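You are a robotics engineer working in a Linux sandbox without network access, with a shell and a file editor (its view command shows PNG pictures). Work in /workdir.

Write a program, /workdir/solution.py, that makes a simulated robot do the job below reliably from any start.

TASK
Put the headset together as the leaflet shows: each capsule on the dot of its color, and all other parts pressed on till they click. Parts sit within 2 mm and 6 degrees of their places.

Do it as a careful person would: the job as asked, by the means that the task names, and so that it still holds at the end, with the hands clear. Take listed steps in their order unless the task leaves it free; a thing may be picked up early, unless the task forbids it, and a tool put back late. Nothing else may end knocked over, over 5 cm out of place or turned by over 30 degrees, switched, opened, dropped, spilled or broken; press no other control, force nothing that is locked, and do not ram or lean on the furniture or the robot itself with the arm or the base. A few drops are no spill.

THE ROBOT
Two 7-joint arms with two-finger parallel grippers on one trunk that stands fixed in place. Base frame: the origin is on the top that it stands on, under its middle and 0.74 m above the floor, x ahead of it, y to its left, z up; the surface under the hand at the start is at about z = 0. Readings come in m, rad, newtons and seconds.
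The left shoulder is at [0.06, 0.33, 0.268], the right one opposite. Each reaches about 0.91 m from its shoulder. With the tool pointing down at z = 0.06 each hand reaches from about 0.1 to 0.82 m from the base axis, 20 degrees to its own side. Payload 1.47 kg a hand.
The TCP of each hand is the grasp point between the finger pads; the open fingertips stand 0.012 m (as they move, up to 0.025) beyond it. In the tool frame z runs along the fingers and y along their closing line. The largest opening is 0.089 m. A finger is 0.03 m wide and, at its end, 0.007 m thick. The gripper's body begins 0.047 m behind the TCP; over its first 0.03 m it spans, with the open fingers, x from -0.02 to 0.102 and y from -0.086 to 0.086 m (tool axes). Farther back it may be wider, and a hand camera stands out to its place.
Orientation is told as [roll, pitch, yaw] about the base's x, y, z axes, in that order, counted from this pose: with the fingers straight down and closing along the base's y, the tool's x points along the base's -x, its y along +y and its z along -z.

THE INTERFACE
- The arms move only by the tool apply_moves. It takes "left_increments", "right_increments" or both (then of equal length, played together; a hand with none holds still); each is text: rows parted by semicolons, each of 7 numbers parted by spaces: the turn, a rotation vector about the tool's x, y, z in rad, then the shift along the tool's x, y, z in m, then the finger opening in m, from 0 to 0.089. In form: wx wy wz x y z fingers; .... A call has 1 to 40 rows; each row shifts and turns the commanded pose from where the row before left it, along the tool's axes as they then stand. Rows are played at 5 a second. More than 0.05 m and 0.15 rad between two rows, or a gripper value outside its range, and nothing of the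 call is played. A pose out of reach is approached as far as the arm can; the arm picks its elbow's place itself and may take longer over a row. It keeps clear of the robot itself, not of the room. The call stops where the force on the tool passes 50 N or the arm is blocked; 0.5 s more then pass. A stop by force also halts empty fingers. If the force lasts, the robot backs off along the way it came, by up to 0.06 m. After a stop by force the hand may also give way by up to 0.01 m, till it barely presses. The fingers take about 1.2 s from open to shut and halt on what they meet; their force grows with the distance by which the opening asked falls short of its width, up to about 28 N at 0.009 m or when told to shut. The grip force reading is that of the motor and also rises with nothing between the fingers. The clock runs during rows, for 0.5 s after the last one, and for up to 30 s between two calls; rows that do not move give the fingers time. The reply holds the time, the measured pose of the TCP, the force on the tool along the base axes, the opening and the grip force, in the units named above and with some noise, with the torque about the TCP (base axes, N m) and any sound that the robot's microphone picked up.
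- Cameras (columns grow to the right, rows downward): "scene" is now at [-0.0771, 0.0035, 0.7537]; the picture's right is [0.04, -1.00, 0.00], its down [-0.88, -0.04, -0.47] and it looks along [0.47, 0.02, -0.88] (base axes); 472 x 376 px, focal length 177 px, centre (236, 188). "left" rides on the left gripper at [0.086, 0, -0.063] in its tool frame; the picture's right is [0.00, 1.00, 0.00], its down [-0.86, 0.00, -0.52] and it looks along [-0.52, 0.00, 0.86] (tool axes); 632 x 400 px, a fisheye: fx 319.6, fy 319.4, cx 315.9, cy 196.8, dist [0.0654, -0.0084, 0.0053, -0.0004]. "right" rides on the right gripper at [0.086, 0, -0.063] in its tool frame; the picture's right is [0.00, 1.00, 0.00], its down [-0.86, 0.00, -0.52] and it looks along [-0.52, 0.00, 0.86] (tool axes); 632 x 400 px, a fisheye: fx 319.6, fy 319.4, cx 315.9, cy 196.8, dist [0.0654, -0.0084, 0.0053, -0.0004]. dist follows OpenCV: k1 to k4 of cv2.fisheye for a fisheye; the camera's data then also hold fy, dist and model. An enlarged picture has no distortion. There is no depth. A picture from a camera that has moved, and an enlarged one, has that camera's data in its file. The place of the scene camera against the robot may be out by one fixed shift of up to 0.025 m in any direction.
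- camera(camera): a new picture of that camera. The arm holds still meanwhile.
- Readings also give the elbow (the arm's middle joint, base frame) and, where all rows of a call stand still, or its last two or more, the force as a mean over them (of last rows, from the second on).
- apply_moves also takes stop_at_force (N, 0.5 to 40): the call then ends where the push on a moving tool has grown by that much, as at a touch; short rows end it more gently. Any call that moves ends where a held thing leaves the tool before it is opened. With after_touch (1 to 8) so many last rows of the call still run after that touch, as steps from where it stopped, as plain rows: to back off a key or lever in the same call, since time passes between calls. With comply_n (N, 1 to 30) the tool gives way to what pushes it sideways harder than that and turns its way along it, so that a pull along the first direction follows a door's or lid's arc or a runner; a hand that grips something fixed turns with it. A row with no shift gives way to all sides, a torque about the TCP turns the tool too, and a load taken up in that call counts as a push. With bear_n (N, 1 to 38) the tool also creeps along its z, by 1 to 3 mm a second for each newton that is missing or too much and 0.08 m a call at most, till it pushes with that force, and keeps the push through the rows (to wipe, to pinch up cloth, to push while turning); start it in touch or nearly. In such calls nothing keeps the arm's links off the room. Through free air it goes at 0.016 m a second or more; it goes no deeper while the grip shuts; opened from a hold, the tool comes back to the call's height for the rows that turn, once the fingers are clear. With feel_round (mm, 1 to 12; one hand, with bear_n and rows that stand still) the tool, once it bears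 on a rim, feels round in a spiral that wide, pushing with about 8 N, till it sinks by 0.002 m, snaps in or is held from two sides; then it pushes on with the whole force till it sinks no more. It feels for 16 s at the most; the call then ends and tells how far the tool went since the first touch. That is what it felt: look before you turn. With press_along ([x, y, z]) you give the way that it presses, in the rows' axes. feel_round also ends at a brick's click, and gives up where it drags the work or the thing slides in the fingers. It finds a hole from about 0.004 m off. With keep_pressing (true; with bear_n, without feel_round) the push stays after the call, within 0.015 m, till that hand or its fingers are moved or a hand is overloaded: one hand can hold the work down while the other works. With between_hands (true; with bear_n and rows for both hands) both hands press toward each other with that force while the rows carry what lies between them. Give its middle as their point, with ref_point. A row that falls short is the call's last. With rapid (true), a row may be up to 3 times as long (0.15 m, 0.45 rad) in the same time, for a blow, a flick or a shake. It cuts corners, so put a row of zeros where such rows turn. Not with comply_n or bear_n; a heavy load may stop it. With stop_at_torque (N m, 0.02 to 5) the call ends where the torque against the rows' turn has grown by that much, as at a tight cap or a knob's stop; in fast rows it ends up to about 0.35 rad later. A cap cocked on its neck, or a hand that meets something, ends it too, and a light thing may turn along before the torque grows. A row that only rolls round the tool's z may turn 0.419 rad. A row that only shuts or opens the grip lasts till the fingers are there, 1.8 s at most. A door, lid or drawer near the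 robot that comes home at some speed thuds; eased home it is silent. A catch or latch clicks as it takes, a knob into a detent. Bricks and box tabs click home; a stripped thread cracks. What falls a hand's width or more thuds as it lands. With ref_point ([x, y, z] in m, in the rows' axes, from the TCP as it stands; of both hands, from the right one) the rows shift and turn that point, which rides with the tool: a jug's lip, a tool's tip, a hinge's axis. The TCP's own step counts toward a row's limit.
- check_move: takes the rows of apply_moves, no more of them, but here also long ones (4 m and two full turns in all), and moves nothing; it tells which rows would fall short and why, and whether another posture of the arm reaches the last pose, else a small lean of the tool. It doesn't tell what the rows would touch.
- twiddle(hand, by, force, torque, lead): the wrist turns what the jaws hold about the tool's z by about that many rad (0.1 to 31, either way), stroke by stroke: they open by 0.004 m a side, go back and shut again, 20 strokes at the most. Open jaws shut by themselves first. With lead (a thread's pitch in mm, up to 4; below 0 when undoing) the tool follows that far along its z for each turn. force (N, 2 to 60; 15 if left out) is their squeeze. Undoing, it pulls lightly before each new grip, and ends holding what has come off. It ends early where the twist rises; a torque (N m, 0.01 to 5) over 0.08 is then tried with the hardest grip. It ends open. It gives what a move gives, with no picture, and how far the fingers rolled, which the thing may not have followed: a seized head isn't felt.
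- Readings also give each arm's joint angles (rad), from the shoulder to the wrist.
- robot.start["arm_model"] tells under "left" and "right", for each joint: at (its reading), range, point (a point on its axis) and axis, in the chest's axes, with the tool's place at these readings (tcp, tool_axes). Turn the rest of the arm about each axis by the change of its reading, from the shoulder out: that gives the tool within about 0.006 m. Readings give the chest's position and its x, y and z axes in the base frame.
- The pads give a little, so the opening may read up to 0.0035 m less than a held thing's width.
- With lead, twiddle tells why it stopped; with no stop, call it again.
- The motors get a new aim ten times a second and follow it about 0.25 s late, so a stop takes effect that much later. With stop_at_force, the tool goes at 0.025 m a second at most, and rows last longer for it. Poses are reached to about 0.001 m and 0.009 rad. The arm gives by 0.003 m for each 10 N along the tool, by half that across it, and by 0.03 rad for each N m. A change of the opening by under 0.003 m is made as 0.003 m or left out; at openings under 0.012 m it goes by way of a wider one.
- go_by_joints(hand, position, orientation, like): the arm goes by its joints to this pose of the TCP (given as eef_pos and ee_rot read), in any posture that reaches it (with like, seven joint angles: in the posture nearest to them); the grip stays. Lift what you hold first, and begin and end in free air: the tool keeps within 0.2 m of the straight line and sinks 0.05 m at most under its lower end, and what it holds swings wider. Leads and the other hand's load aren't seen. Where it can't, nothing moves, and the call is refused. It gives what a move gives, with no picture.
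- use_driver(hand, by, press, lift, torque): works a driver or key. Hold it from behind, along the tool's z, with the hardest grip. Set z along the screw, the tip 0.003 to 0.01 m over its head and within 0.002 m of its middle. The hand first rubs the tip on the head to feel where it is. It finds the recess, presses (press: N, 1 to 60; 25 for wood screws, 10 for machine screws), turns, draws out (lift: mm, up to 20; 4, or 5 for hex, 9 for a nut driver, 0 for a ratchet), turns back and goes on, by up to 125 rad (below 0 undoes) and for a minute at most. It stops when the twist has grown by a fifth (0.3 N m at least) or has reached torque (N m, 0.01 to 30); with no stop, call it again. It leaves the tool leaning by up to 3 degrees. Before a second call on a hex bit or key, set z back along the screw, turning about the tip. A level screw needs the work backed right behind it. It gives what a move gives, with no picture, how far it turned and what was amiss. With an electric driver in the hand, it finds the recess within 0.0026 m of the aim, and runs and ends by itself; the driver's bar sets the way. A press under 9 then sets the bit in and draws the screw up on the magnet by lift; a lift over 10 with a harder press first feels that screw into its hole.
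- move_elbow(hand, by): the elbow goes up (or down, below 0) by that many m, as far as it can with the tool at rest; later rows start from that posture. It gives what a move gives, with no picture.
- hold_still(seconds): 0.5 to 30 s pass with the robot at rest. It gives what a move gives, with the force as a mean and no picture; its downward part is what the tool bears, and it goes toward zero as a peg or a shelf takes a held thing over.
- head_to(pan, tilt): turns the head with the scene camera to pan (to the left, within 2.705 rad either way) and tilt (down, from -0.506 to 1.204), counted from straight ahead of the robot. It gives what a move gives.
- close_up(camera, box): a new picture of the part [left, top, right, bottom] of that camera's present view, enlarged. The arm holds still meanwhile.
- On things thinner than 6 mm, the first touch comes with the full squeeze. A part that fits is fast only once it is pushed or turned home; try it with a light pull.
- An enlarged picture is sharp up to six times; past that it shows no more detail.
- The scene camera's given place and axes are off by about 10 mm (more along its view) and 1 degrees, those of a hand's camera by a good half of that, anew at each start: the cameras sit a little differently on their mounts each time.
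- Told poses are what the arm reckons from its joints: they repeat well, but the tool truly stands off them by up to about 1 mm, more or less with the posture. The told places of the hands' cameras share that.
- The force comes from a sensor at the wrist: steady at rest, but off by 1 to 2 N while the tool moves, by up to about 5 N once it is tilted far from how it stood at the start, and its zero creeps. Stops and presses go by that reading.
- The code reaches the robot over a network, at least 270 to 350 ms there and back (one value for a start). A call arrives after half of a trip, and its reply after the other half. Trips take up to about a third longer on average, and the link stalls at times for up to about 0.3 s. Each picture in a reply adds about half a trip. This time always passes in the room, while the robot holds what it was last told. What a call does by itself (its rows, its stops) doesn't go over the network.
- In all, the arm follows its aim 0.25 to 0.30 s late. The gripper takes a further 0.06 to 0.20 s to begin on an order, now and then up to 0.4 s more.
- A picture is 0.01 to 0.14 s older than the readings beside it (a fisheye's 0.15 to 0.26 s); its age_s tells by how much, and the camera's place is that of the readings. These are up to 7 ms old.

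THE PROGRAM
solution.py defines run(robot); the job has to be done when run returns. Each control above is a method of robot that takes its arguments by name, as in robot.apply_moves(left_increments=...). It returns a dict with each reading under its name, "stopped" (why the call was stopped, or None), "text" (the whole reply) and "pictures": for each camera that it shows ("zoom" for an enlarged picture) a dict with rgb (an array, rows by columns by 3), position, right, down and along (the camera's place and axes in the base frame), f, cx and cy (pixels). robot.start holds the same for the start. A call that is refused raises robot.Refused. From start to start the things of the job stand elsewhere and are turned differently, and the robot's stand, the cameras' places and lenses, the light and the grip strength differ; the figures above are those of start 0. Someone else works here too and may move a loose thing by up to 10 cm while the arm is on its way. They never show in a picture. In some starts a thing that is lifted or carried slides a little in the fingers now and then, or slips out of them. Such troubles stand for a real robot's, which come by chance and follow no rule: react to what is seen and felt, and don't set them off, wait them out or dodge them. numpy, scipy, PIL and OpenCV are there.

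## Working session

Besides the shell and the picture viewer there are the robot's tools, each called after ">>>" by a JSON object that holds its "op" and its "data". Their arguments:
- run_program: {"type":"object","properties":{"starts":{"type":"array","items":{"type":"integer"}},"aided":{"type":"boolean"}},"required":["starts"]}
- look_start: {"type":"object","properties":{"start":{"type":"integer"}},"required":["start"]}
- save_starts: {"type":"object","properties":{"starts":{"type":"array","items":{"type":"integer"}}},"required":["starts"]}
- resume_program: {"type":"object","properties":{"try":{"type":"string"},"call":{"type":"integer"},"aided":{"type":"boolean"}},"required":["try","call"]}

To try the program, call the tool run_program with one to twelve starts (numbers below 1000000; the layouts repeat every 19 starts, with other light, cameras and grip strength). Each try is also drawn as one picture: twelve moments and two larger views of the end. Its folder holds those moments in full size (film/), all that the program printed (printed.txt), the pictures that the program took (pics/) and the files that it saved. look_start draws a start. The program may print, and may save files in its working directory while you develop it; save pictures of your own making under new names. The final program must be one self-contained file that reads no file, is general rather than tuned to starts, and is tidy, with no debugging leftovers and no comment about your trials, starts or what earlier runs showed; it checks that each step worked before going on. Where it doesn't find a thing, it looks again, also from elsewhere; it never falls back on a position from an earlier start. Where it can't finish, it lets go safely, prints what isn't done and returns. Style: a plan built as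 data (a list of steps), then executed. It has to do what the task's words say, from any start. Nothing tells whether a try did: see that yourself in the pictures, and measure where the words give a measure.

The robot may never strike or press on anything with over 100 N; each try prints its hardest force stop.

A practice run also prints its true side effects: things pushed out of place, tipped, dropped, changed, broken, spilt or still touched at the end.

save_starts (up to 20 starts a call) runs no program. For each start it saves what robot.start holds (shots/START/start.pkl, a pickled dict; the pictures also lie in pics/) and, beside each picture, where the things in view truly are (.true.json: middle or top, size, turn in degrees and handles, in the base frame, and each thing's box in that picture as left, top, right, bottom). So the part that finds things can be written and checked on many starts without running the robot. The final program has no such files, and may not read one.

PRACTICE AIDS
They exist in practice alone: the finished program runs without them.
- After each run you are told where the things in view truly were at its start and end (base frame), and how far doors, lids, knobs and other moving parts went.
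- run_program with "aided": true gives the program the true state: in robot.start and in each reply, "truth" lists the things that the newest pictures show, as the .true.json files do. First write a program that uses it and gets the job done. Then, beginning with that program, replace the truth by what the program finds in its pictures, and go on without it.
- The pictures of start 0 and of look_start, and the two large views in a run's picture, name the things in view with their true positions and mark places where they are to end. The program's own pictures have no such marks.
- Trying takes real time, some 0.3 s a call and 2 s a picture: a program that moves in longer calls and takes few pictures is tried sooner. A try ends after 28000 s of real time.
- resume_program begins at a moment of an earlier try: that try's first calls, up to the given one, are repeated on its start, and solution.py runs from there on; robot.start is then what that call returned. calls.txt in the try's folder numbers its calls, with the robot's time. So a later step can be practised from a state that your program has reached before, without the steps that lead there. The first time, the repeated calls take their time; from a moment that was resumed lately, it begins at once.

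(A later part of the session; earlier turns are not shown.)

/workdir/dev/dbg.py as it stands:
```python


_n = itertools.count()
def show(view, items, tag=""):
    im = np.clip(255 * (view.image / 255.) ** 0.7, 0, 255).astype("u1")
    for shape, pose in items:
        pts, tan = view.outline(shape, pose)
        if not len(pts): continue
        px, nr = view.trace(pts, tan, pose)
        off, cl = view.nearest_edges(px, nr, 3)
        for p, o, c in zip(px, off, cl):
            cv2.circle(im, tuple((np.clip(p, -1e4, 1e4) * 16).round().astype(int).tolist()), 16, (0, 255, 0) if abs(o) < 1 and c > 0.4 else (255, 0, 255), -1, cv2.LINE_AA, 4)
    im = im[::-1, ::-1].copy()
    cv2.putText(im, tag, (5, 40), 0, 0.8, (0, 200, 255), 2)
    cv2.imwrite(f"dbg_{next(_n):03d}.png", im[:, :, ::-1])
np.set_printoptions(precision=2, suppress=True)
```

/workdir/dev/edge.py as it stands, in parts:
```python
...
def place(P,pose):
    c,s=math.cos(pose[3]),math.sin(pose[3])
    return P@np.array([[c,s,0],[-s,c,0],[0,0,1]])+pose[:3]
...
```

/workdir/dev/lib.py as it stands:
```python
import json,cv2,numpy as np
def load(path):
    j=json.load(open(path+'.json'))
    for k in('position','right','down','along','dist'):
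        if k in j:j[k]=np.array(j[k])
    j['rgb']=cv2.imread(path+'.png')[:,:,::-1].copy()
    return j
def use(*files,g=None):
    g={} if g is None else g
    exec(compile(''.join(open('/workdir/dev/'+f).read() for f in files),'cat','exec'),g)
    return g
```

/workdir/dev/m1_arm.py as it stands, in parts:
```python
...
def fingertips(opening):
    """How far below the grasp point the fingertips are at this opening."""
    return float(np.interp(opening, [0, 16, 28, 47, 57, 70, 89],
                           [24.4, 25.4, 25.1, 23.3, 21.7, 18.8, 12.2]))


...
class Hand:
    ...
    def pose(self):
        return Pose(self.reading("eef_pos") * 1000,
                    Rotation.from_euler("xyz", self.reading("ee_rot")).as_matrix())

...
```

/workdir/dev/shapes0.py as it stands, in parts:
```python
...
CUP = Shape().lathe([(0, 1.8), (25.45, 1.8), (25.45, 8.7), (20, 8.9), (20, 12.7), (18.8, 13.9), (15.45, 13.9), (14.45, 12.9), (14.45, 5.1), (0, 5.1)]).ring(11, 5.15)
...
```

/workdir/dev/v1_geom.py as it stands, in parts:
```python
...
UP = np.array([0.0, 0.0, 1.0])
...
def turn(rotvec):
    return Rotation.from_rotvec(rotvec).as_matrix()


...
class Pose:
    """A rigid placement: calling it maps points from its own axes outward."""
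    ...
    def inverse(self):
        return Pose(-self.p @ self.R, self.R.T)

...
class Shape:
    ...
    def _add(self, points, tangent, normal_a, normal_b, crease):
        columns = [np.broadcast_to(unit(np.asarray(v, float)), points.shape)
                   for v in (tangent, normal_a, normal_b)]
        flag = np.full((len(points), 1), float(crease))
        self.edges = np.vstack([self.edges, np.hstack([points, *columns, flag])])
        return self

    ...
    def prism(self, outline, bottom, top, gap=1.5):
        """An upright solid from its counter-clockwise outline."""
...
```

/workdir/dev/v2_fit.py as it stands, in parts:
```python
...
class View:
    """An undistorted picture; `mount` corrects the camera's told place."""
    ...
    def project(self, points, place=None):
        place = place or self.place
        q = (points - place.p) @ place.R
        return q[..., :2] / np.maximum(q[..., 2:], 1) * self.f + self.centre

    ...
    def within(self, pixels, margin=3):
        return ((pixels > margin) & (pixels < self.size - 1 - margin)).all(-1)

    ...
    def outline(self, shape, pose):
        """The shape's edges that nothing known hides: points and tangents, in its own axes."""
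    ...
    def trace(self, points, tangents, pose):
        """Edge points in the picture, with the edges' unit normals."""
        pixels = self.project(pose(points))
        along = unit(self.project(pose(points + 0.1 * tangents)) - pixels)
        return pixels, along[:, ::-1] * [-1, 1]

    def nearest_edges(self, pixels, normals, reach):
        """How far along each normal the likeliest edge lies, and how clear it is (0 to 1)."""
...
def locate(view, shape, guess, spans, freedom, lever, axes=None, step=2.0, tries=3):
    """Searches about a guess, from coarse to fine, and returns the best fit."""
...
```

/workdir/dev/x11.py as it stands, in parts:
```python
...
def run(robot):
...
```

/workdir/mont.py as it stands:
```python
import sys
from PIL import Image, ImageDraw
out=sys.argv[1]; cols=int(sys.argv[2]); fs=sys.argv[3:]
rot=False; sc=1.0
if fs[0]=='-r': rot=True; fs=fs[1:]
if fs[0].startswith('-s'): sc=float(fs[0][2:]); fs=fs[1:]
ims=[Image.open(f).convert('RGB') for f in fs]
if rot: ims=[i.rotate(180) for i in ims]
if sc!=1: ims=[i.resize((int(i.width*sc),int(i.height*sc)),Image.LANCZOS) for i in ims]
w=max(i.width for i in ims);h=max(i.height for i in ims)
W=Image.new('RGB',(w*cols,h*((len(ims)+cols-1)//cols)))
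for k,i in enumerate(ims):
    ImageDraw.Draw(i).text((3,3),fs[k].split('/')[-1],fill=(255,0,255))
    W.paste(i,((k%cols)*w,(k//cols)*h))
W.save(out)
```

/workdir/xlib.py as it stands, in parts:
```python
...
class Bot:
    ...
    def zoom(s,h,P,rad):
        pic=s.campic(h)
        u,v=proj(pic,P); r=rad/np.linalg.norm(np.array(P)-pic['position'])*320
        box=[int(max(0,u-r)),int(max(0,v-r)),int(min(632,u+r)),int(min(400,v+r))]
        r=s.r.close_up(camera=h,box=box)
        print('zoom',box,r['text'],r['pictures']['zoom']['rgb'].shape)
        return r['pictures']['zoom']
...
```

```bash
cd /workdir; python3 mont.py /tmp/sc.png 4 $(for s in 0 1 2 3 4 5 6 7 8 9 10 11; do echo shots/$s/pics/000_scene.png; done); python3 mont.py /tmp/sc2.png 4 $(for s in 12 13 14 15 16 17 18 20; do echo shots/$s/pics/000_scene.png; done)
```

```text
(no output)
```

View /tmp/sc.png

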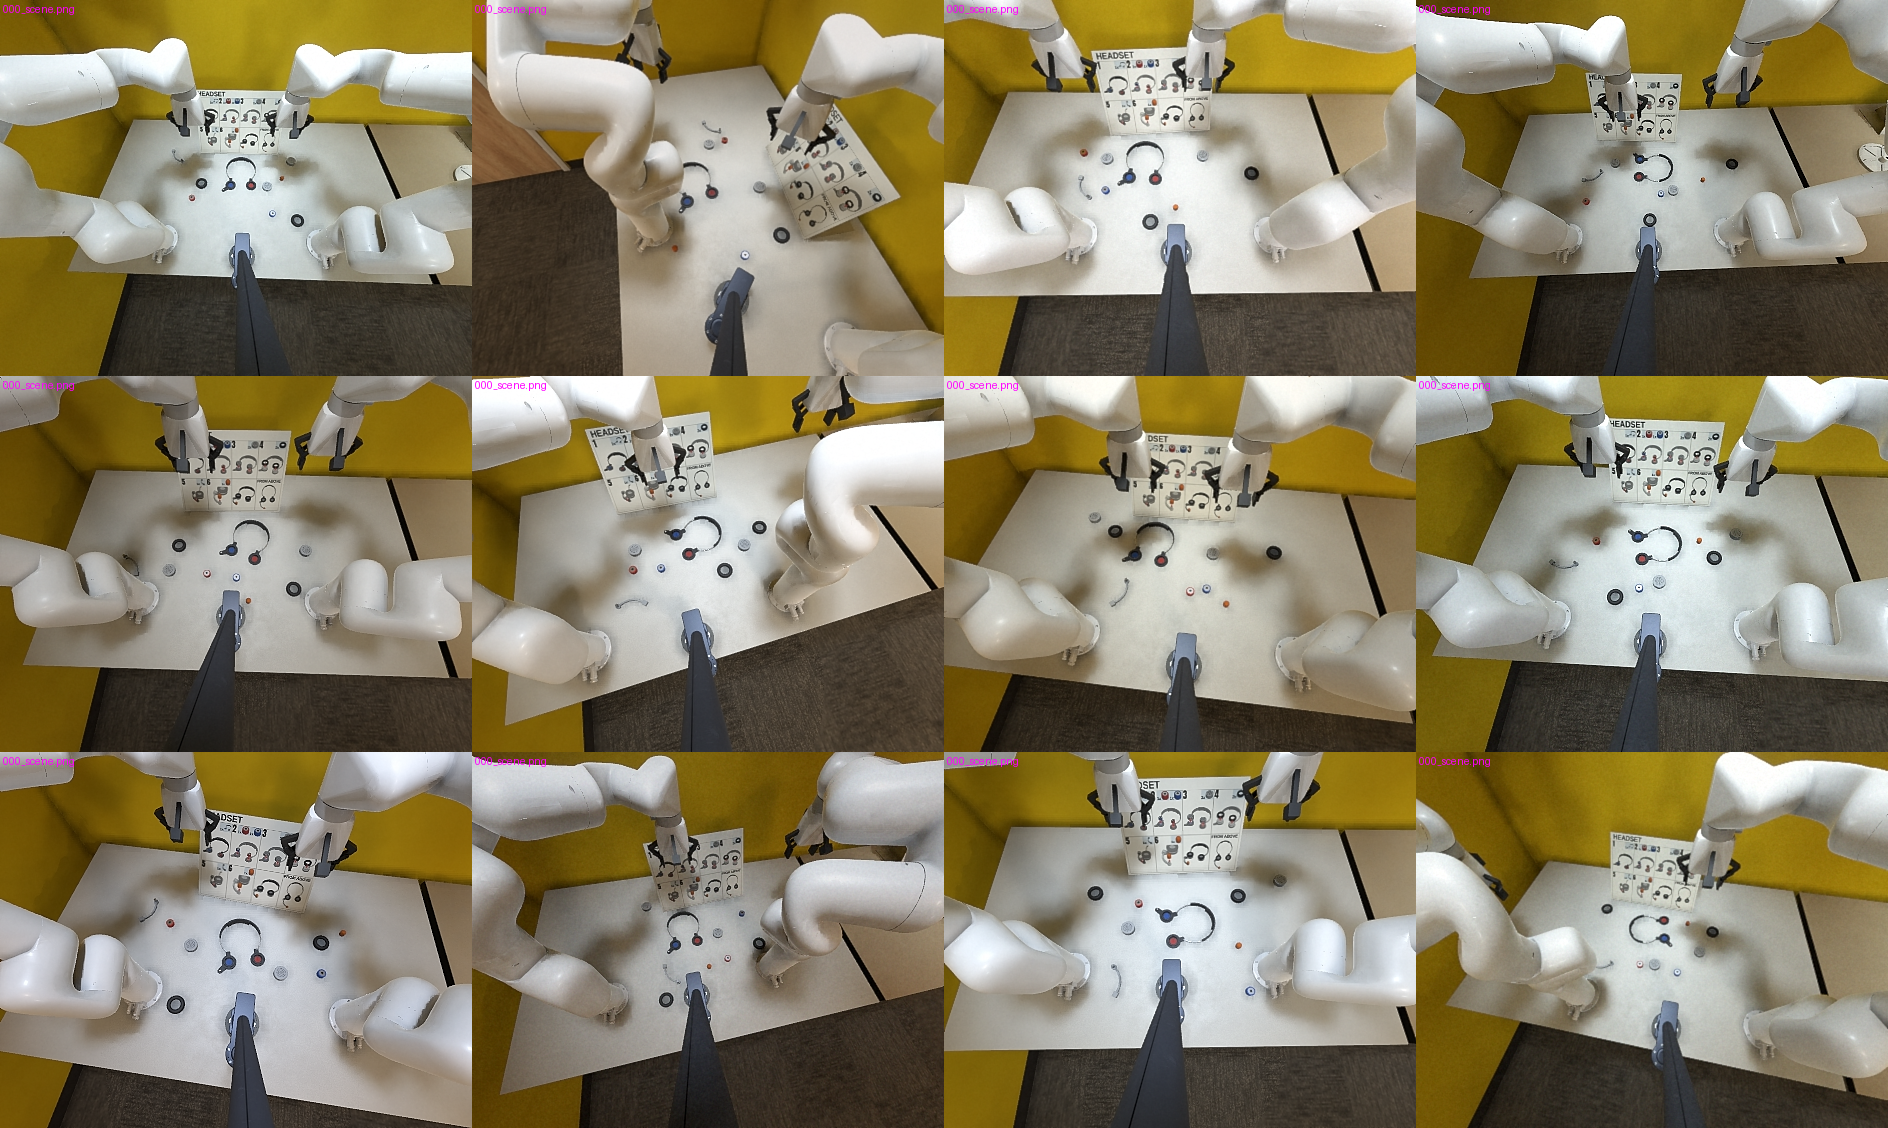

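View /tmp/sc2.png

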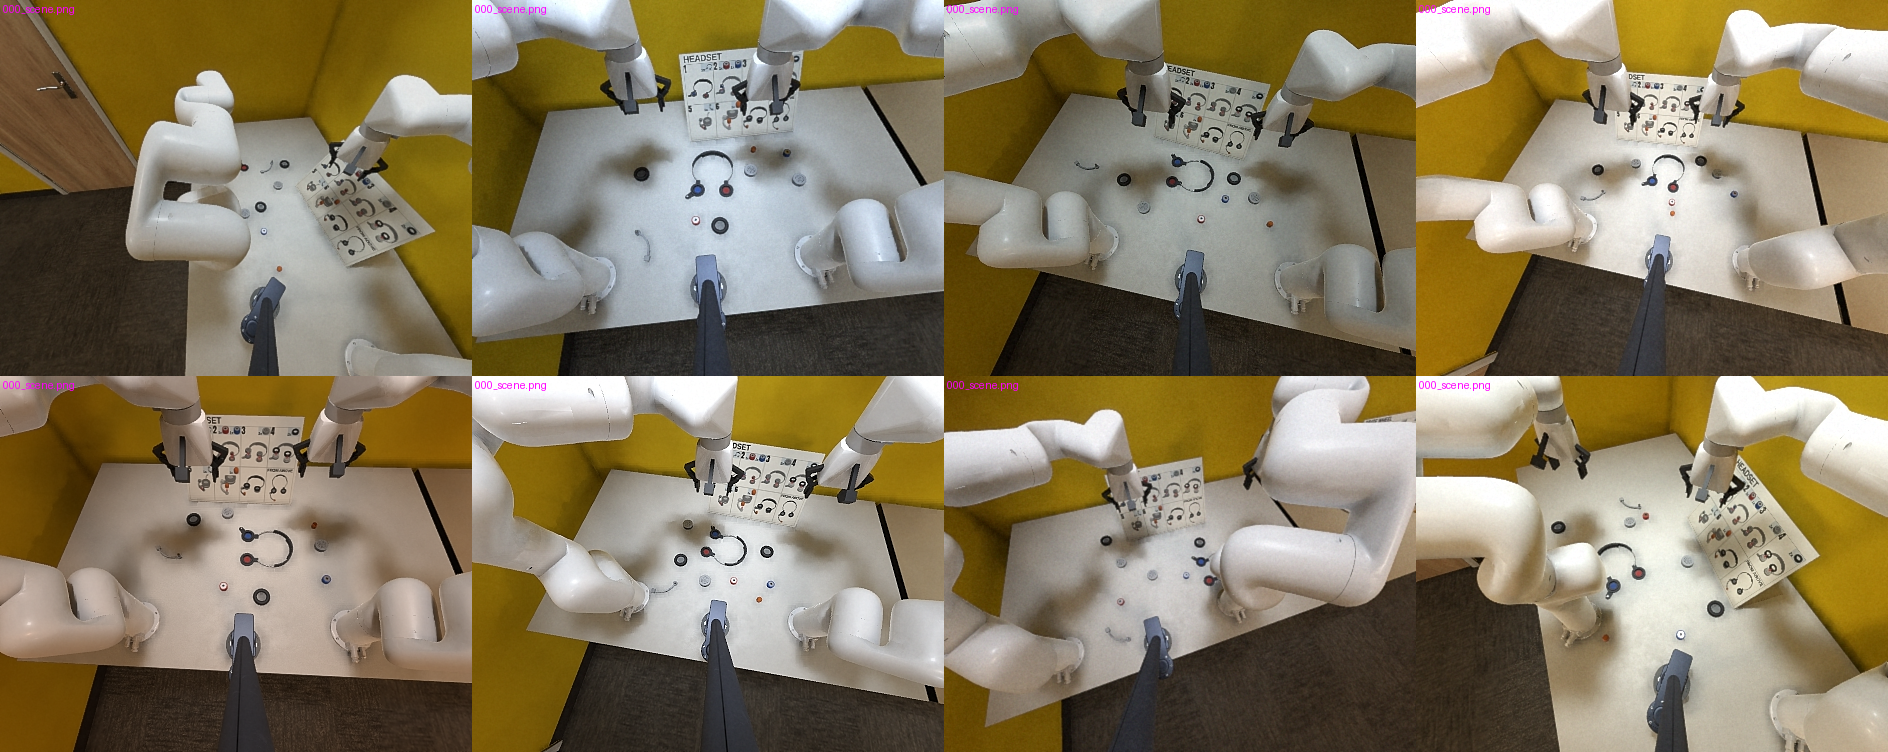

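```bash
cd /workdir; python3 - <<E
import json,glob
for s in (0,117):
    log=json.load(open(f'runs/020_start{s}/log.json'))
    pics=sorted(glob.glob(f'runs/020_start{s}/pics/*zoom.png'))[1:]
    print(len(log),len(pics))
    if s==0:
      for l,p in zip(log,pics): print(p[-12:],l[:3],[round(v) for v in l[3]],l[4])
E
P=runs/020_start117/pics; python3 - <<E
import json,glob,subprocess
for s in (117,):
    log=json.load(open(f'/workdir/runs/020_start{s}/log.json'))
    pics=sorted(glob.glob(f'/workdir/runs/020_start{s}/pics/*zoom.png'))
    t=[p for l,p in zip(log,pics[1:]) if l[0] in('far','near')]
    subprocess.run(['python3','mont.py','/tmp/a.png','3','-s0.9',pics[0]]+t)
    t=[p for l,p in zip(log,pics[1:]) if l[0] in('finger',)]
    subprocess.run(['python3','mont.py','/tmp/b.png','3']+t)
E
```

```text
26 26
014_zoom.png ['finger', 'right', 19.5] [431, -600, 330] [0.003, 0.001, 2.512]
017_zoom.png ['finger', 'right', 54.199999999999996] [431, -600, 330] [0.003, 0.001, 2.512]
021_zoom.png ['finger', 'right', 88.5] [431, -600, 330] [0.003, 0.001, 2.512]
025_zoom.png ['far', 'right', 88.5] [400, -420, 330] [0.004, 0.541, -3.14]
028_zoom.png ['near', 'right', 88.5] [331, -420, 330] [0.002, 0.002, 3.14]
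032_zoom.png ['far', 'right', 88.5] [400, -109, 330] [-0.004, 0.539, 3.141]
036_zoom.png ['near', 'right', 88.5] [330, -110, 330] [-0.002, 0.0, -3.138]
041_zoom.png ['cal', 'right', 88.5] [332, -40, 130] [0.001, 0.0, -2.321]
044_zoom.png ['cal', 'right', 88.5] [332, -41, 55] [0.002, 0.0, -2.321]
048_zoom.png ['cal', 'right', 88.5] [332, -41, 55] [0.005, 0.0, -0.723]
051_zoom.png ['cal', 'right', 88.5] [354, -60, 75] [0.004, 0.0, -0.723]
056_zoom.png ['cal', 'right', 88.5] [332, -41, 56] [0.002, 0.0, 2.36]
060_zoom.png ['cal', 'right', 88.5] [343, -52, 91] [0.002, 0.0, 2.36]
065_zoom.png ['finger', 'left', 20.299999999999997] [430, 600, 330] [-0.002, 0.0, -2.513]
069_zoom.png ['finger', 'left', 55.4] [430, 600, 330] [-0.002, 0.0, -2.513]
072_zoom.png ['finger', 'left', 88.9] [430, 600, 330] [-0.002, 0.0, -2.513]
076_zoom.png ['far', 'left', 88.9] [400, 510, 330] [-0.002, 0.541, 3.138]
080_zoom.png ['near', 'left', 88.9] [330, 510, 330] [0.004, 0.0, 3.141]
084_zoom.png ['far', 'left', 88.9] [399, 199, 330] [-0.002, 0.541, 3.138]
087_zoom.png ['near', 'left', 88.9] [329, 200, 330] [0.003, 0.002, 3.138]
092_zoom.png ['cal', 'left', 88.9] [331, -41, 130] [-0.001, 0.0, 2.199]
096_zoom.png ['cal', 'left', 88.9] [331, -40, 55] [-0.001, 0.0, 2.199]
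099_zoom.png ['cal', 'left', 88.9] [331, -41, 54] [0.0, -0.002, -2.48]
103_zoom.png ['cal', 'left', 88.9] [307, -59, 75] [0.0, -0.002, -2.48]
108_zoom.png ['cal', 'left', 88.9] [331, -41, 56] [-0.003, -0.002, 0.606]
111_zoom.png ['cal', 'left', 88.9] [319, -50, 90] [-0.001, 0.0, 0.6]
26 26
```

View /tmp/a.png

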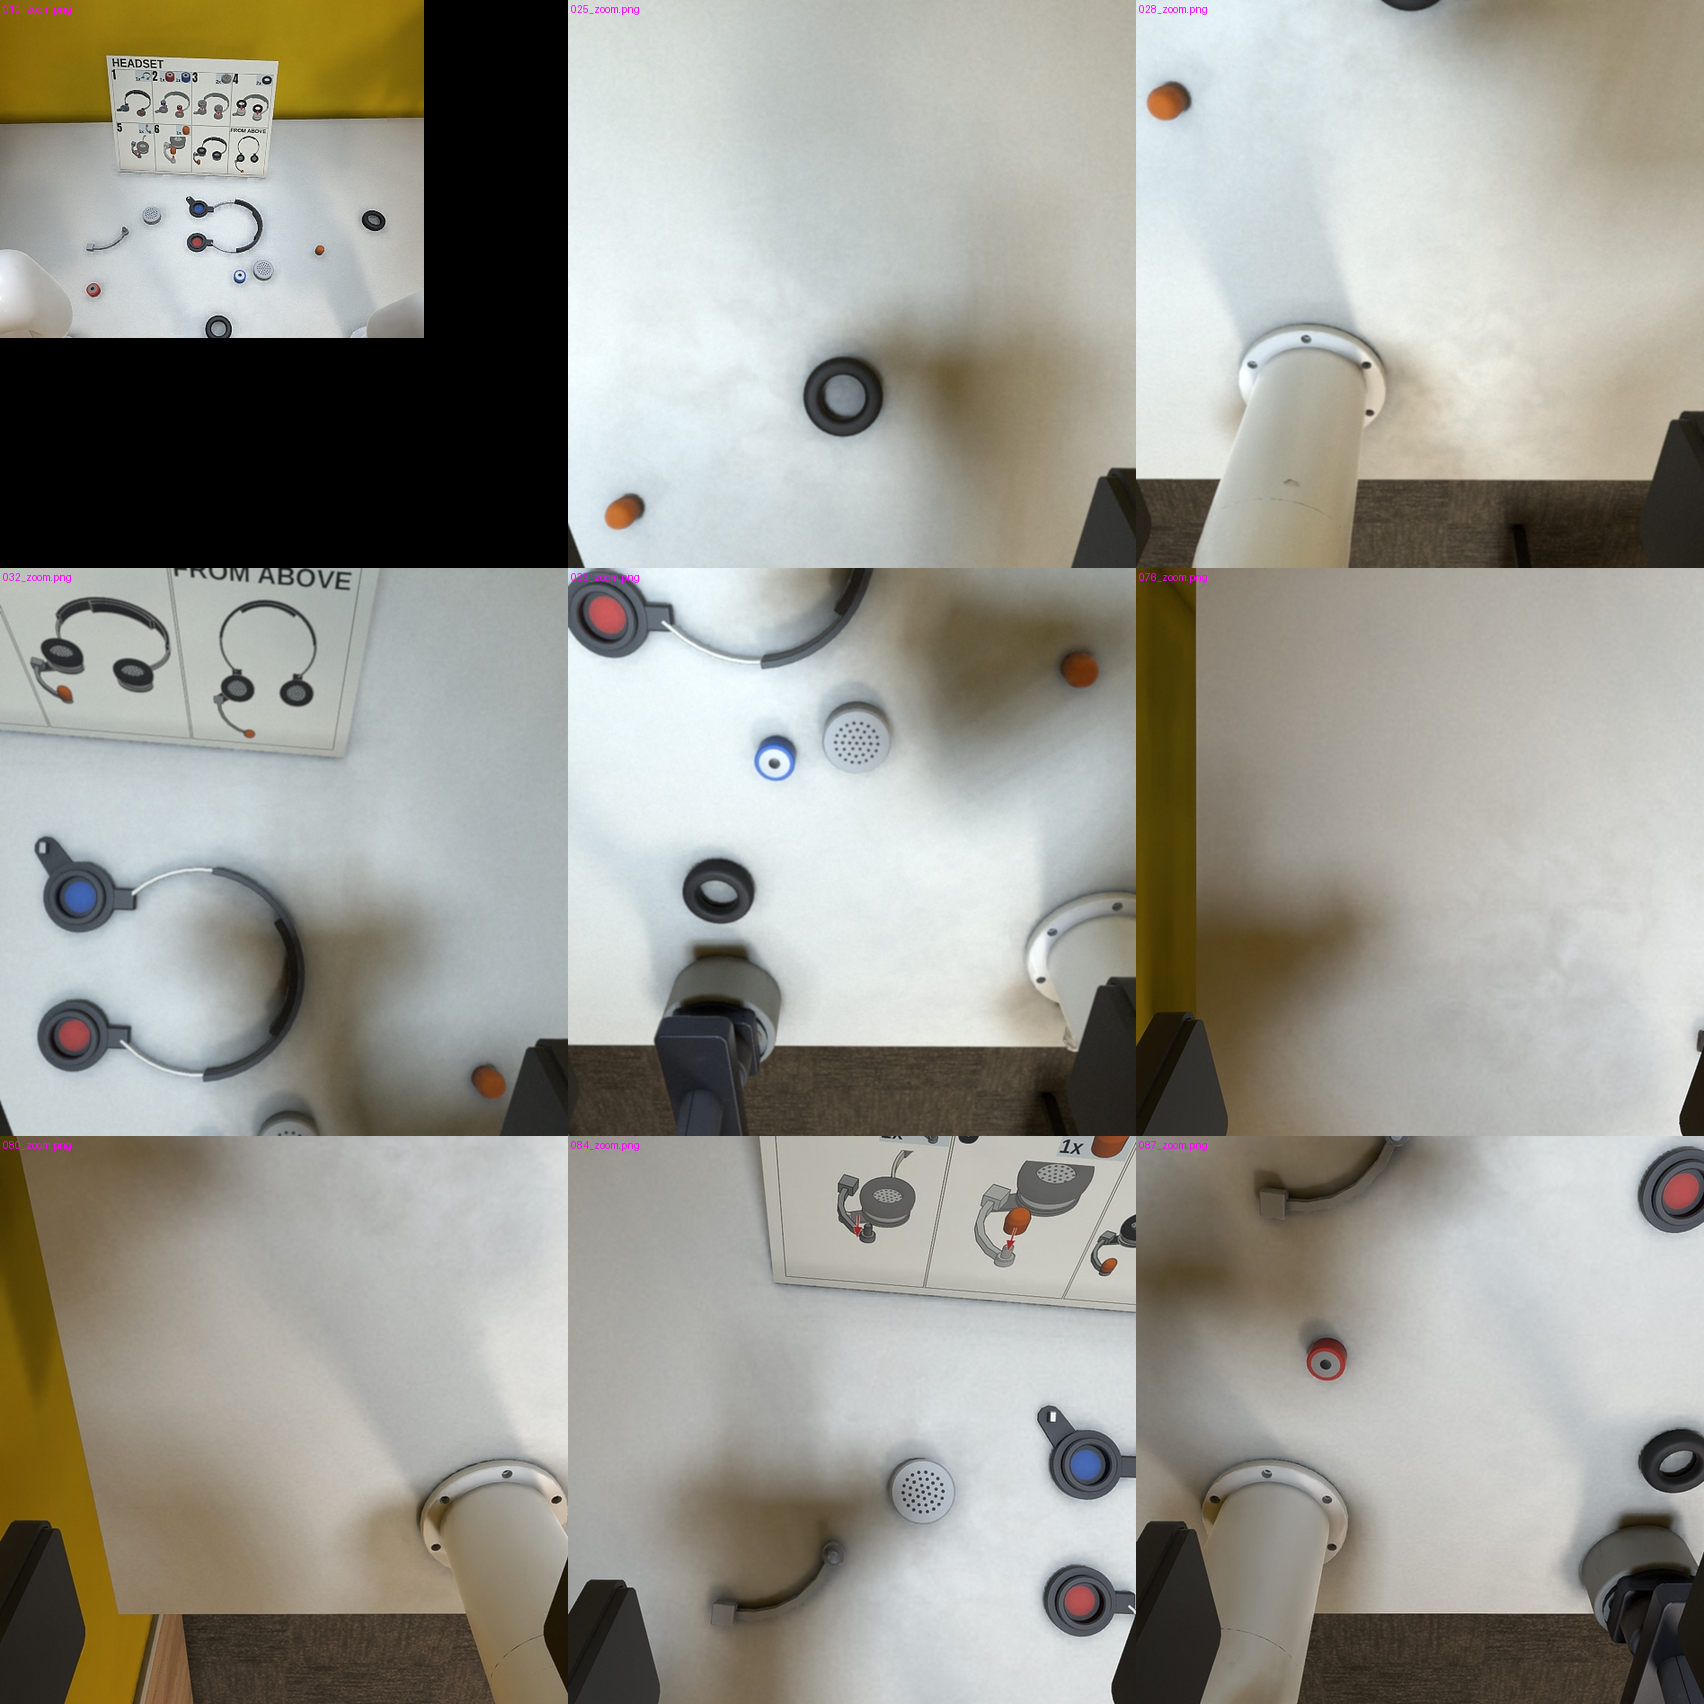

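View /tmp/b.png

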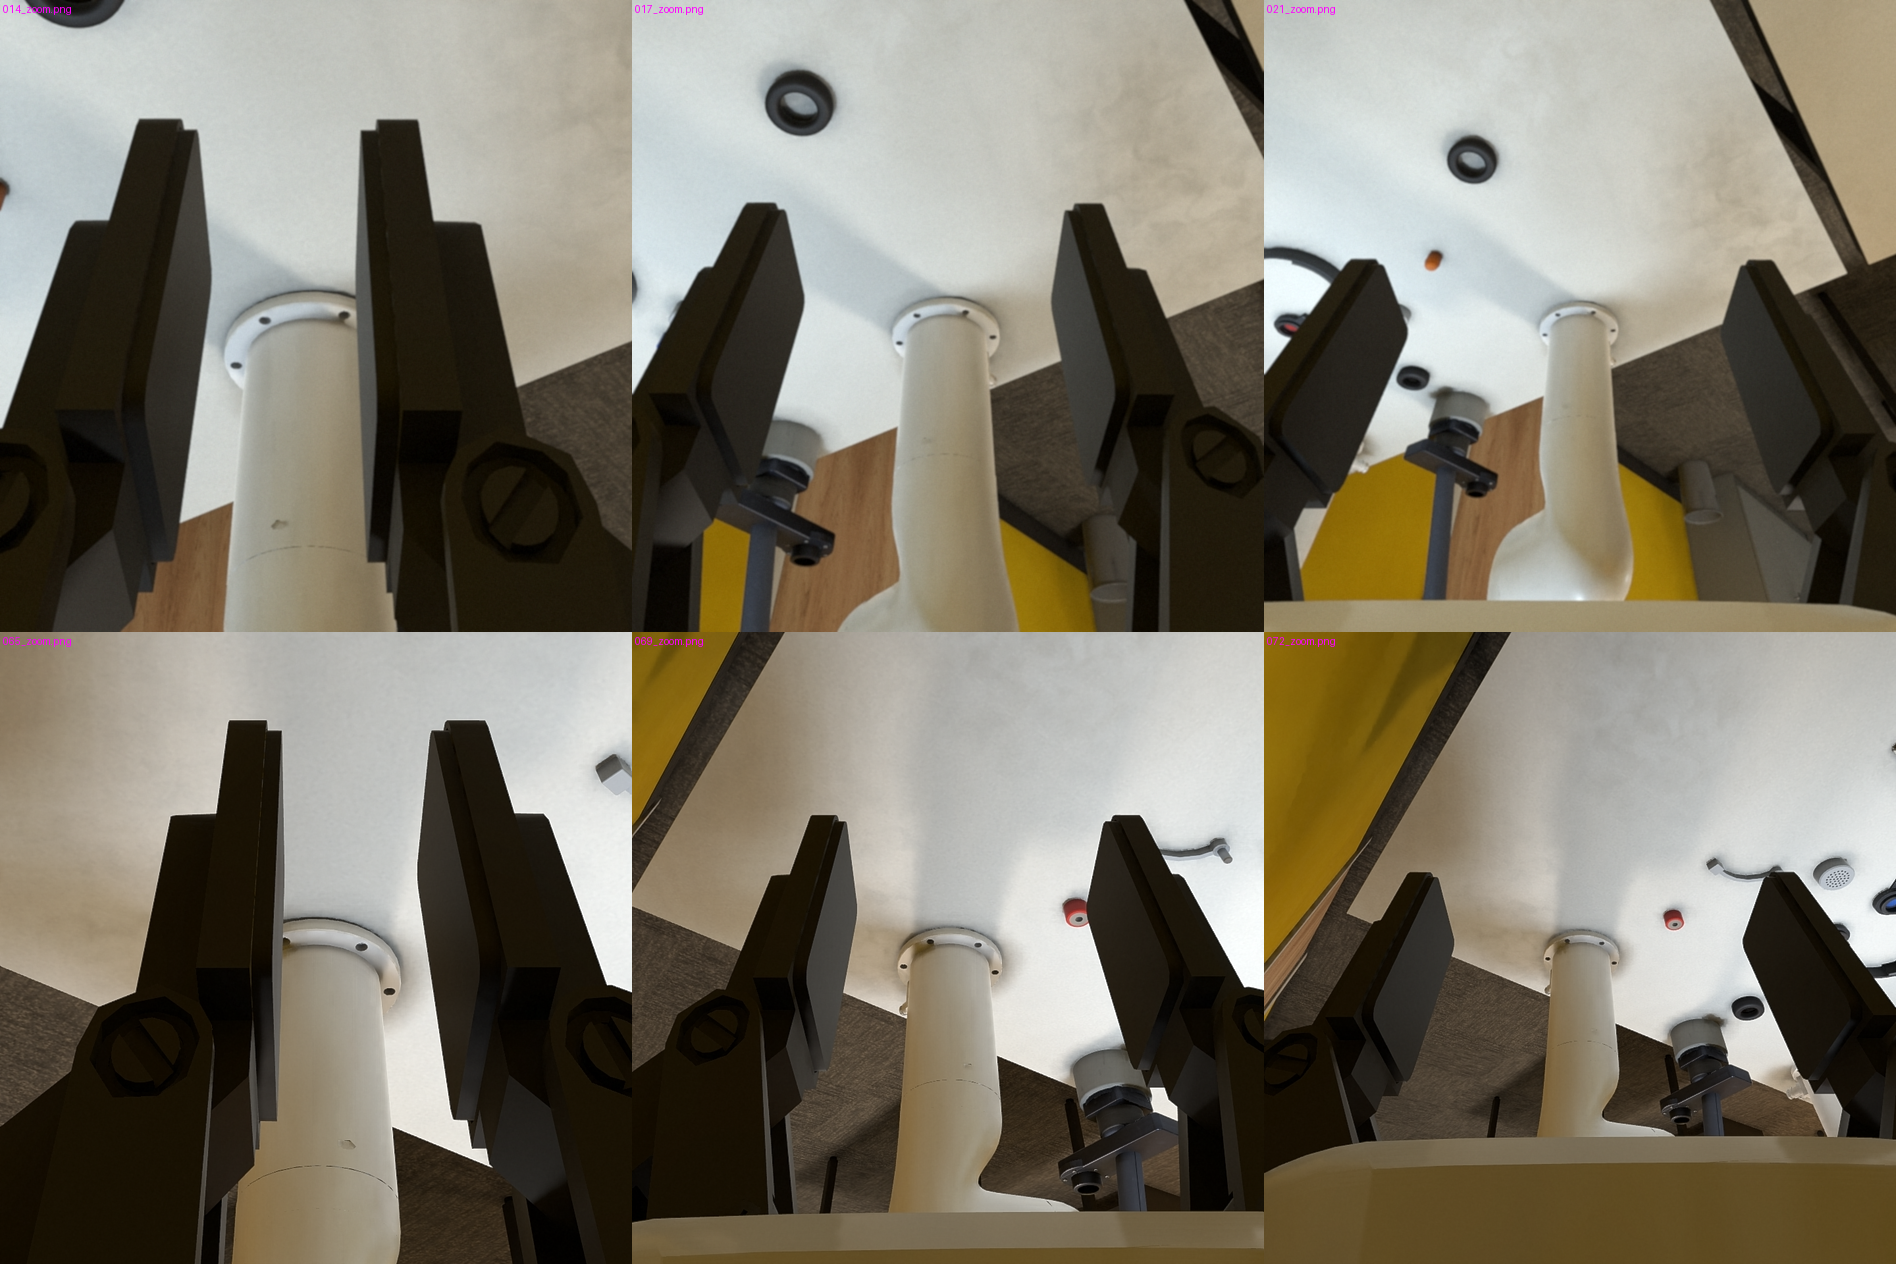

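```bash
cd /workdir/dev; cat ../runs/020_start0/pics/014_zoom.json; echo; cat ../runs/020_start0/pics/000_right.json; echo
cat > c1.py <<'E'
from dimfit import *
import glob,pickle
def data(s):
    log=json.load(open(f'/workdir/runs/020_start{s}/log.json'))
    pics=sorted(glob.glob(f'/workdir/runs/020_start{s}/pics/*zoom.png'))[1:]
    return [(l,load(p[:-4])) for l,p in zip(log,pics)]
CAM=Pose([-86,0,63],Rotation.from_euler('zyx',[-90,31.15,180],degrees=True).as_matrix())
def M(x): return Pose(x[:3],turn(x[3:6]))
def tablecal(items,cup):
    x=np.r_[np.zeros(6),cup[:2]]; S=np.r_[10,10,15,.02,.02,.02,30,30]
    # coarse: free 3d position in each view
    obs=[]
    for l,p in items:
        v=View(p); f=locate(v,CUP,Pose(cup),[25,25,15,0,0,0],[5,5,10,0,0,0],20,step=2.5)
        obs.append((v,v.told.inverse()(f.pose.p),f.quality))
    def res(x):
        r=[]
        for v,q,ql in obs:
            e=(v.told*M(x)).inverse()(np.r_[x[6:8],0])
            r+=list((e[:2]/e[2]-q[:2]/q[2])*e[2]/0.5*(ql>0.3))+[(e[2]-q[2])/2*(ql>0.3)]
        return np.r_[r,x[:6]/S[:6]]
    x=least_squares(res,x,loss='soft_l1').x
    n=len(obs); x=np.r_[x,np.zeros(3*n)]; S=np.r_[S,np.full(3*n,0.2)]; x0=np.r_[np.zeros(6),x[6:]]
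    for reach in (6,4,3,3):
        Js,rs,ws=[],[],[]
        for k,(v,_,_) in enumerate(obs):
            def pr(x,pts): return v.project(pts+np.r_[x[6:8],0]+x[8+3*k:11+3*k],v.told*M(x))
            v.place=v.told*M(x); pose=Pose(np.r_[x[6:8],0]+x[8+3*k:11+3*k])
            pts,tan=v.outline(CUP,pose); px,nr=v.trace(pts,tan,pose); ok=v.within(px); pts,px,nr=pts[ok],px[ok],nr[ok]
            off,cl=v.nearest_edges(px,nr,reach)
            Js.append(np.column_stack([((pr(x+1e-5*e,pts)-px)*nr).sum(1)/1e-5 for e in np.eye(len(x))]));rs.append(off);ws.append(cl)
        J,r,w0=np.vstack(Js),np.concatenate(rs),np.concatenate(ws);d=np.zeros(len(x))
        for _ in range(8):
            w=w0/(1+((r-J@d)/(0.35*reach))**2)**2/4
            H=J.T@(J*w[:,None])+np.diag(S**-2.)
            d=np.linalg.solve(H,J.T@(w*r)-(x-x0)/S**2)
        x=x+d
    sd=np.sqrt(np.diag(np.linalg.inv(H)))
    return x,sd,[round(o[2],2) for o in obs]
if __name__=='__main__':
    out={}
    for s in (0,115,116,117):
        D=data(s)
        for side in ('left','right'):
            it=[(l,p) for l,p in D if l[0]=='cal' and l[1]==side]
            if not it: continue
            cup=np.r_[it[0][0][3][:2],0]
            x,sd,q=tablecal(it,cup)
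            print(s,side,x[:3],x[3:6]*100,'sd',sd[:3],sd[3:6]*100,'cup',x[6:8]-cup[:2],'res',x[8:].std().round(2),q)
            out[s,side]=x[:6]
    pickle.dump(out,open('cal_table.pkl','wb'))
E
time python3 c1.py
```

```text
{"position": [0.5001, -0.6497, 0.3948], "right": [-0.5885, -0.8085, 0.0037], "down": [-0.6913, 0.5055, 0.5164], "along": [-0.4194, 0.3014, -0.8564], "f": 843.5, "cx": 322.0, "cy": -13.0, "age_s": 0.221}
{"position": [0.3484, -0.1575, 0.3151], "right": [0.0003, 1.0, 0.0005], "down": [0.8561, -0.0005, 0.5169], "along": [0.5169, 0.0003, -0.8561], "f": 319.6, "cx": 315.9, "cy": 196.8, "fy": 319.4, "dist": [0.0654, -0.0084, 0.0053, -0.0004], "model": "fisheye", "age_s": 0.239}
0 left [ 3.02 -1.52 13.59] [ 0.4  -0.96  0.16] sd [0.55 0.15 0.1 ] [0.09 0.37 0.6 ] cup [ 1.55 -0.27] res 0.11 [0.8, 0.73, 0.74, 0.83, 0.75, 0.76]
0 right [ 2.51  0.81 -2.1 ] [-0.16 -0.69 -0.53] sd [0.61 0.18 0.1 ] [0.1  0.37 0.6 ] cup [-1.08 -0.03] res 0.08 [0.73, 0.71, 0.65, 0.8, 0.67, 0.69]
115 left [6.84 8.44 3.41] [-0.48  0.88 -0.27] sd [0.56 0.19 0.1 ] [0.11 0.38 0.6 ] cup [-1.81  1.74] res 0.07 [0.74, 0.71, 0.67, 0.86, 0.67, 0.71]
115 right [1.67 0.37 7.43] [-0.22 -0.48  0.56] sd [0.58 0.18 0.1 ] [0.11 0.37 0.6 ] cup [-0.97 -0.44] res 0.09 [0.79, 0.7, 0.71, 0.85, 0.71, 0.75]
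116 left [ 0.1  -0.34 -0.19] [-0.24 -0.06 -0.44] sd [0.68 0.34 0.17] [0.21 0.42 0.63] cup [0.06 0.01] res 0.02 [0.14, 0.16, 0.14, 0.17, 0.16, 0.15]
116 right [-0.09 -1.63  5.63] [-0.04  0.08 -0.02] sd [0.64 0.26 0.14] [0.17 0.41 0.64] cup [ 0.   -6.86] res 0.06 [0.73, 0.19, 0.2, 0.19, 0.19, 0.2]
117 left [-7.1   3.06  0.67] [ 0.12  0.89 -0.1 ] sd [0.58 0.18 0.1 ] [0.1  0.37 0.6 ] cup [0.82 1.3 ] res 0.16 [0.8, 0.75, 0.77, 0.83, 0.74, 0.77]
117 right [ 5.16 -1.24  8.71] [-1.    0.05 -0.34] sd [0.57 0.16 0.1 ] [0.09 0.37 0.6 ] cup [-0.98  0.57] res 0.06 [0.72, 0.67, 0.64, 0.79, 0.66, 0.68]
real	0m27.083s
user	0m32.521s
sys	0m2.362s
```

```bash
cd /workdir/dev; python3 - <<E
import cv2,numpy as np
ims=[cv2.imread(f'/workdir/runs/020_start{s}/pics/{n}_zoom.png') for s,n in ((117,'014'),(0,'017'),(0,'072'))]
ims=[cv2.resize((255*(i/255.)**0.45).astype('u1')[60:560],None,fx=1,fy=1) for i in ims]
cv2.imwrite('/tmp/a.png',np.hstack(ims))
E
```

```text
(no output)
```

View /tmp/a.png

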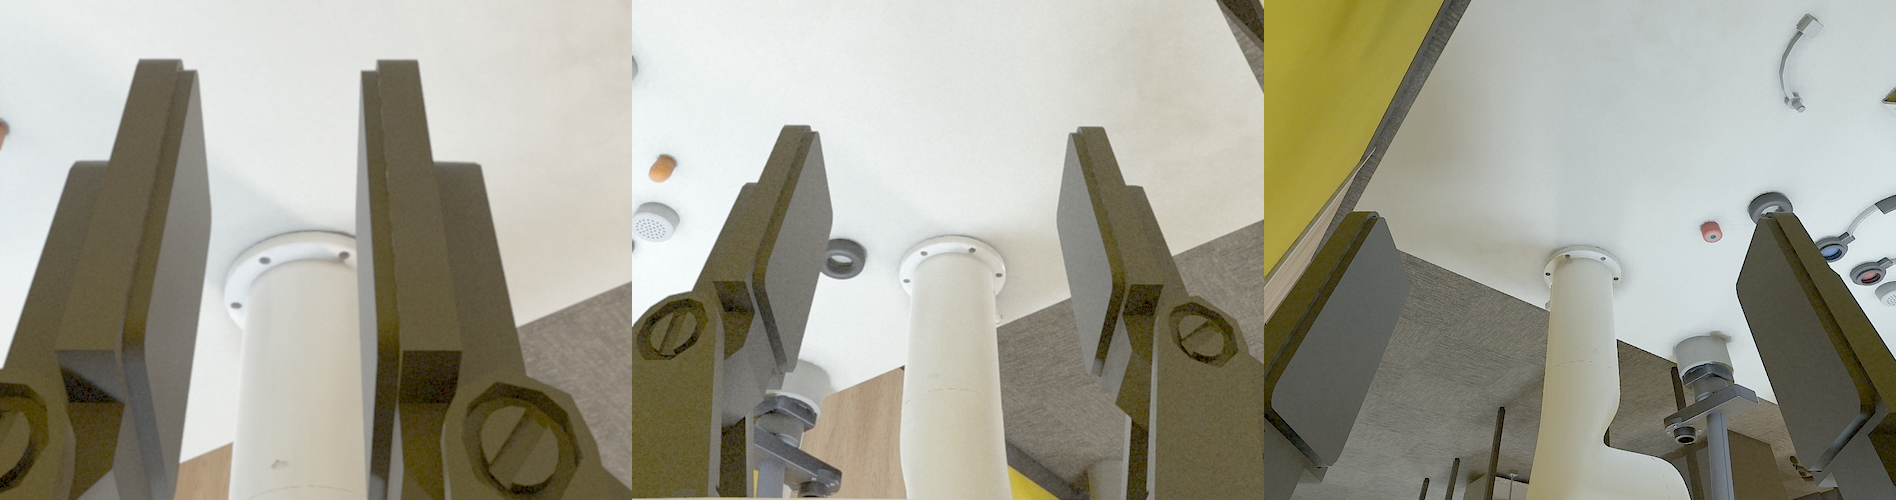

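```bash
cd /workdir/dev; cat > c2.py <<'E'
from c1 import *
SIDE=Pose(R=turn([np.pi/2,0,0]))  # shape (x,y,z)->(x,-z,y)
def rounded(half,bottom,top,r,n=3):
    a=np.linspace(0,np.pi/2,n)
    pts=[]
    for k,(cx,cy) in enumerate([(half-r,top-r),(-half+r,top-r),(-half+r,bottom+r),(half-r,bottom+r)]):
        pts+=list(np.c_[cx+r*np.cos(a+k*np.pi/2),cy+r*np.sin(a+k*np.pi/2)])
    return pts
class FS(Shape):
    def line(self,a,b,na=UP,nb=UP,crease=True,gap=1.5):
        a,b=np.array(a,float),np.array(b,float)
        L=np.linalg.norm(b-a); n=1 if L<1.9 else 4 if L<9 else 20
        sh=(np.arange(n)[:,None]+.5)/n
        return self._add(a+sh*(b-a),b-a,na,nb,False)
def fing(x,w,dz):
    s=FS(); t=-fingertips(w)+dz
    a1,r1,y0,y1,a2,t2,r2,top2,a3,t3,y3,r3=x
    for sg in(-1,1):
        for half,b,top,r,ya,yb in((a2,t2,top2,r2,0,y0),(a1,0,36,r1,y0,y1),(a3,t3,36,r3,y1,y3)):
            s.prism(rounded(half,t+b,t+top,r),*sorted([sg*(w/2+ya),sg*(w/2+yb)]))
    keep=s.edges[:,1]<1e9
    return s
if __name__=='__main__':
    T=pickle.load(open('cal_table.pkl','rb'))
    keys=[k for k in T if k[0]!=116]
    items=[]
    for k in keys:
        for l,p in data(k[0]):
            if l[0]=='finger' and l[1]==k[1]:
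                v=View(p); v.told=CAM; items.append((v,keys.index(k),l[2],0 if l[2]<30 else 1 if l[2]<70 else 2))
    g0=np.array([16,2,2,7,15,1,2,40,7.5,10,14,2.]);ng=len(g0)
    x=np.r_[g0,np.zeros(3),np.concatenate([T[k] for k in keys]),np.zeros(len(items))];x0=x.copy()
    S=np.r_[np.full(ng,2.),np.ones(3),np.tile([.6,.2,.15,.0012,.004,.006],len(keys)),np.full(len(items),.3)]
    mo=lambda x,c:M(x[ng+3+6*c:][:6])
    for reach in (16,12,8,6,4,3,3):
        Js,rs,ws=[],[],[]
        for i,(v,c,w,o) in enumerate(items):
            iw=ng+3+6*len(keys)+i
            bld=lambda x:fing(x[:ng],w+x[iw],x[ng+o])
            v.place=CAM*mo(x,c); sh=bld(x); idx=vis(sh,SIDE.inverse()(v.place.p)); idx=idx[sh.edges[idx,1]<-fingertips(w)+28]
            e=sh.edges[idx]; px,nr=v.trace(e[:,:3],e[:,3:6],SIDE); ok=v.within(px); idx,e,px,nr=idx[ok],e[ok],px[ok],nr[ok]
            off,cl=v.nearest_edges(px,nr,reach); J=np.zeros((len(px),len(x)))
            for j in [*range(ng),ng+o,iw]:
                xx=x.copy();xx[j]+=1e-4;a=bld(xx)
                if len(a.edges)==len(sh.edges): J[:,j]=((v.project(SIDE(a.edges[idx,:3]))-px)*nr).sum(1)/1e-4
            for j in range(ng+3+6*c,ng+9+6*c):
                xx=x.copy();xx[j]+=1e-5
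                J[:,j]=((v.project(SIDE(e[:,:3]),CAM*mo(xx,c))-px)*nr).sum(1)/1e-5
            Js.append(J);rs.append(off);ws.append(cl)
        J,r,w0=np.vstack(Js),np.concatenate(rs),np.concatenate(ws);d=np.zeros(len(x))
        for _ in range(8):
            w=w0/(1+((r-J@d)/(0.35*reach))**2)**2/2
            d=np.linalg.solve(J.T@(J*w[:,None])+np.diag(S**-2.),J.T@(w*r)-(x-x0)/S**2)
        x=x+d
    print('geom',list(x[:ng].round(2)),'dz',x[ng:ng+3],'dw',x[-len(items):],'rms',np.median(abs(r-J@d)))
    for c,k in enumerate(keys):
        m=x[ng+3+6*c:][:6]; print(k,m[:3],m[3:]*100,' diff',(m-T[k])[:3],(m-T[k])[3:]*100)
    for i in (0,1,2,9,10,11):
        v,c,w,o=items[i]; v.place=CAM*mo(x,c); show(v,[(fing(x[:ng],w+x[ng+3+6*len(keys)+i],x[ng+o]),SIDE)])
E
rm -f dbg_*.png; time python3 c2.py; python3 ../mont.py /tmp/a.png 3 dbg_*.png
```

```text
geom [np.float64(15.85), np.float64(3.47), np.float64(1.93), np.float64(6.96), np.float64(14.57), np.float64(1.14), np.float64(2.59), np.float64(40.0), np.float64(7.85), np.float64(9.2), np.float64(13.9), np.float64(3.36)] dz [ 0.   -0.08 -0.17] dw [ 0.11 -0.07 -0.05 -0.04  0.03 -0.38  0.06  0.22  0.18 -0.12 -0.15 -0.16
  0.1   0.36  0.31  0.09 -0.33  0.03] rms 0.1710521732372239
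(0, 'left') [ 2.82 -1.48 13.85] [ 0.49 -0.76  0.06]  diff [-0.2   0.04  0.26] [ 0.09  0.2  -0.1 ]
(0, 'right') [ 2.65  1.21 -2.33] [-0.35 -0.71 -0.51]  diff [ 0.14  0.4  -0.23] [-0.19 -0.02  0.02]
(115, 'left') [6.54 7.13 3.61] [ 0.03  1.1  -0.6 ]  diff [-0.3  -1.31  0.2 ] [ 0.51  0.22 -0.33]
(115, 'right') [1.59 0.92 7.16] [-0.44 -0.35  0.27]  diff [-0.09  0.55 -0.27] [-0.22  0.13 -0.29]
(117, 'left') [-6.89  2.99  0.96] [ 0.24  0.91 -0.08]  diff [ 0.2  -0.07  0.29] [0.11 0.01 0.01]
(117, 'right') [ 5.06 -0.91  8.43] [-1.14  0.03 -0.36]  diff [-0.09  0.33 -0.28] [-0.15 -0.02 -0.02]
real	0m29.566s
user	0m30.077s
sys	0m0.365s
```

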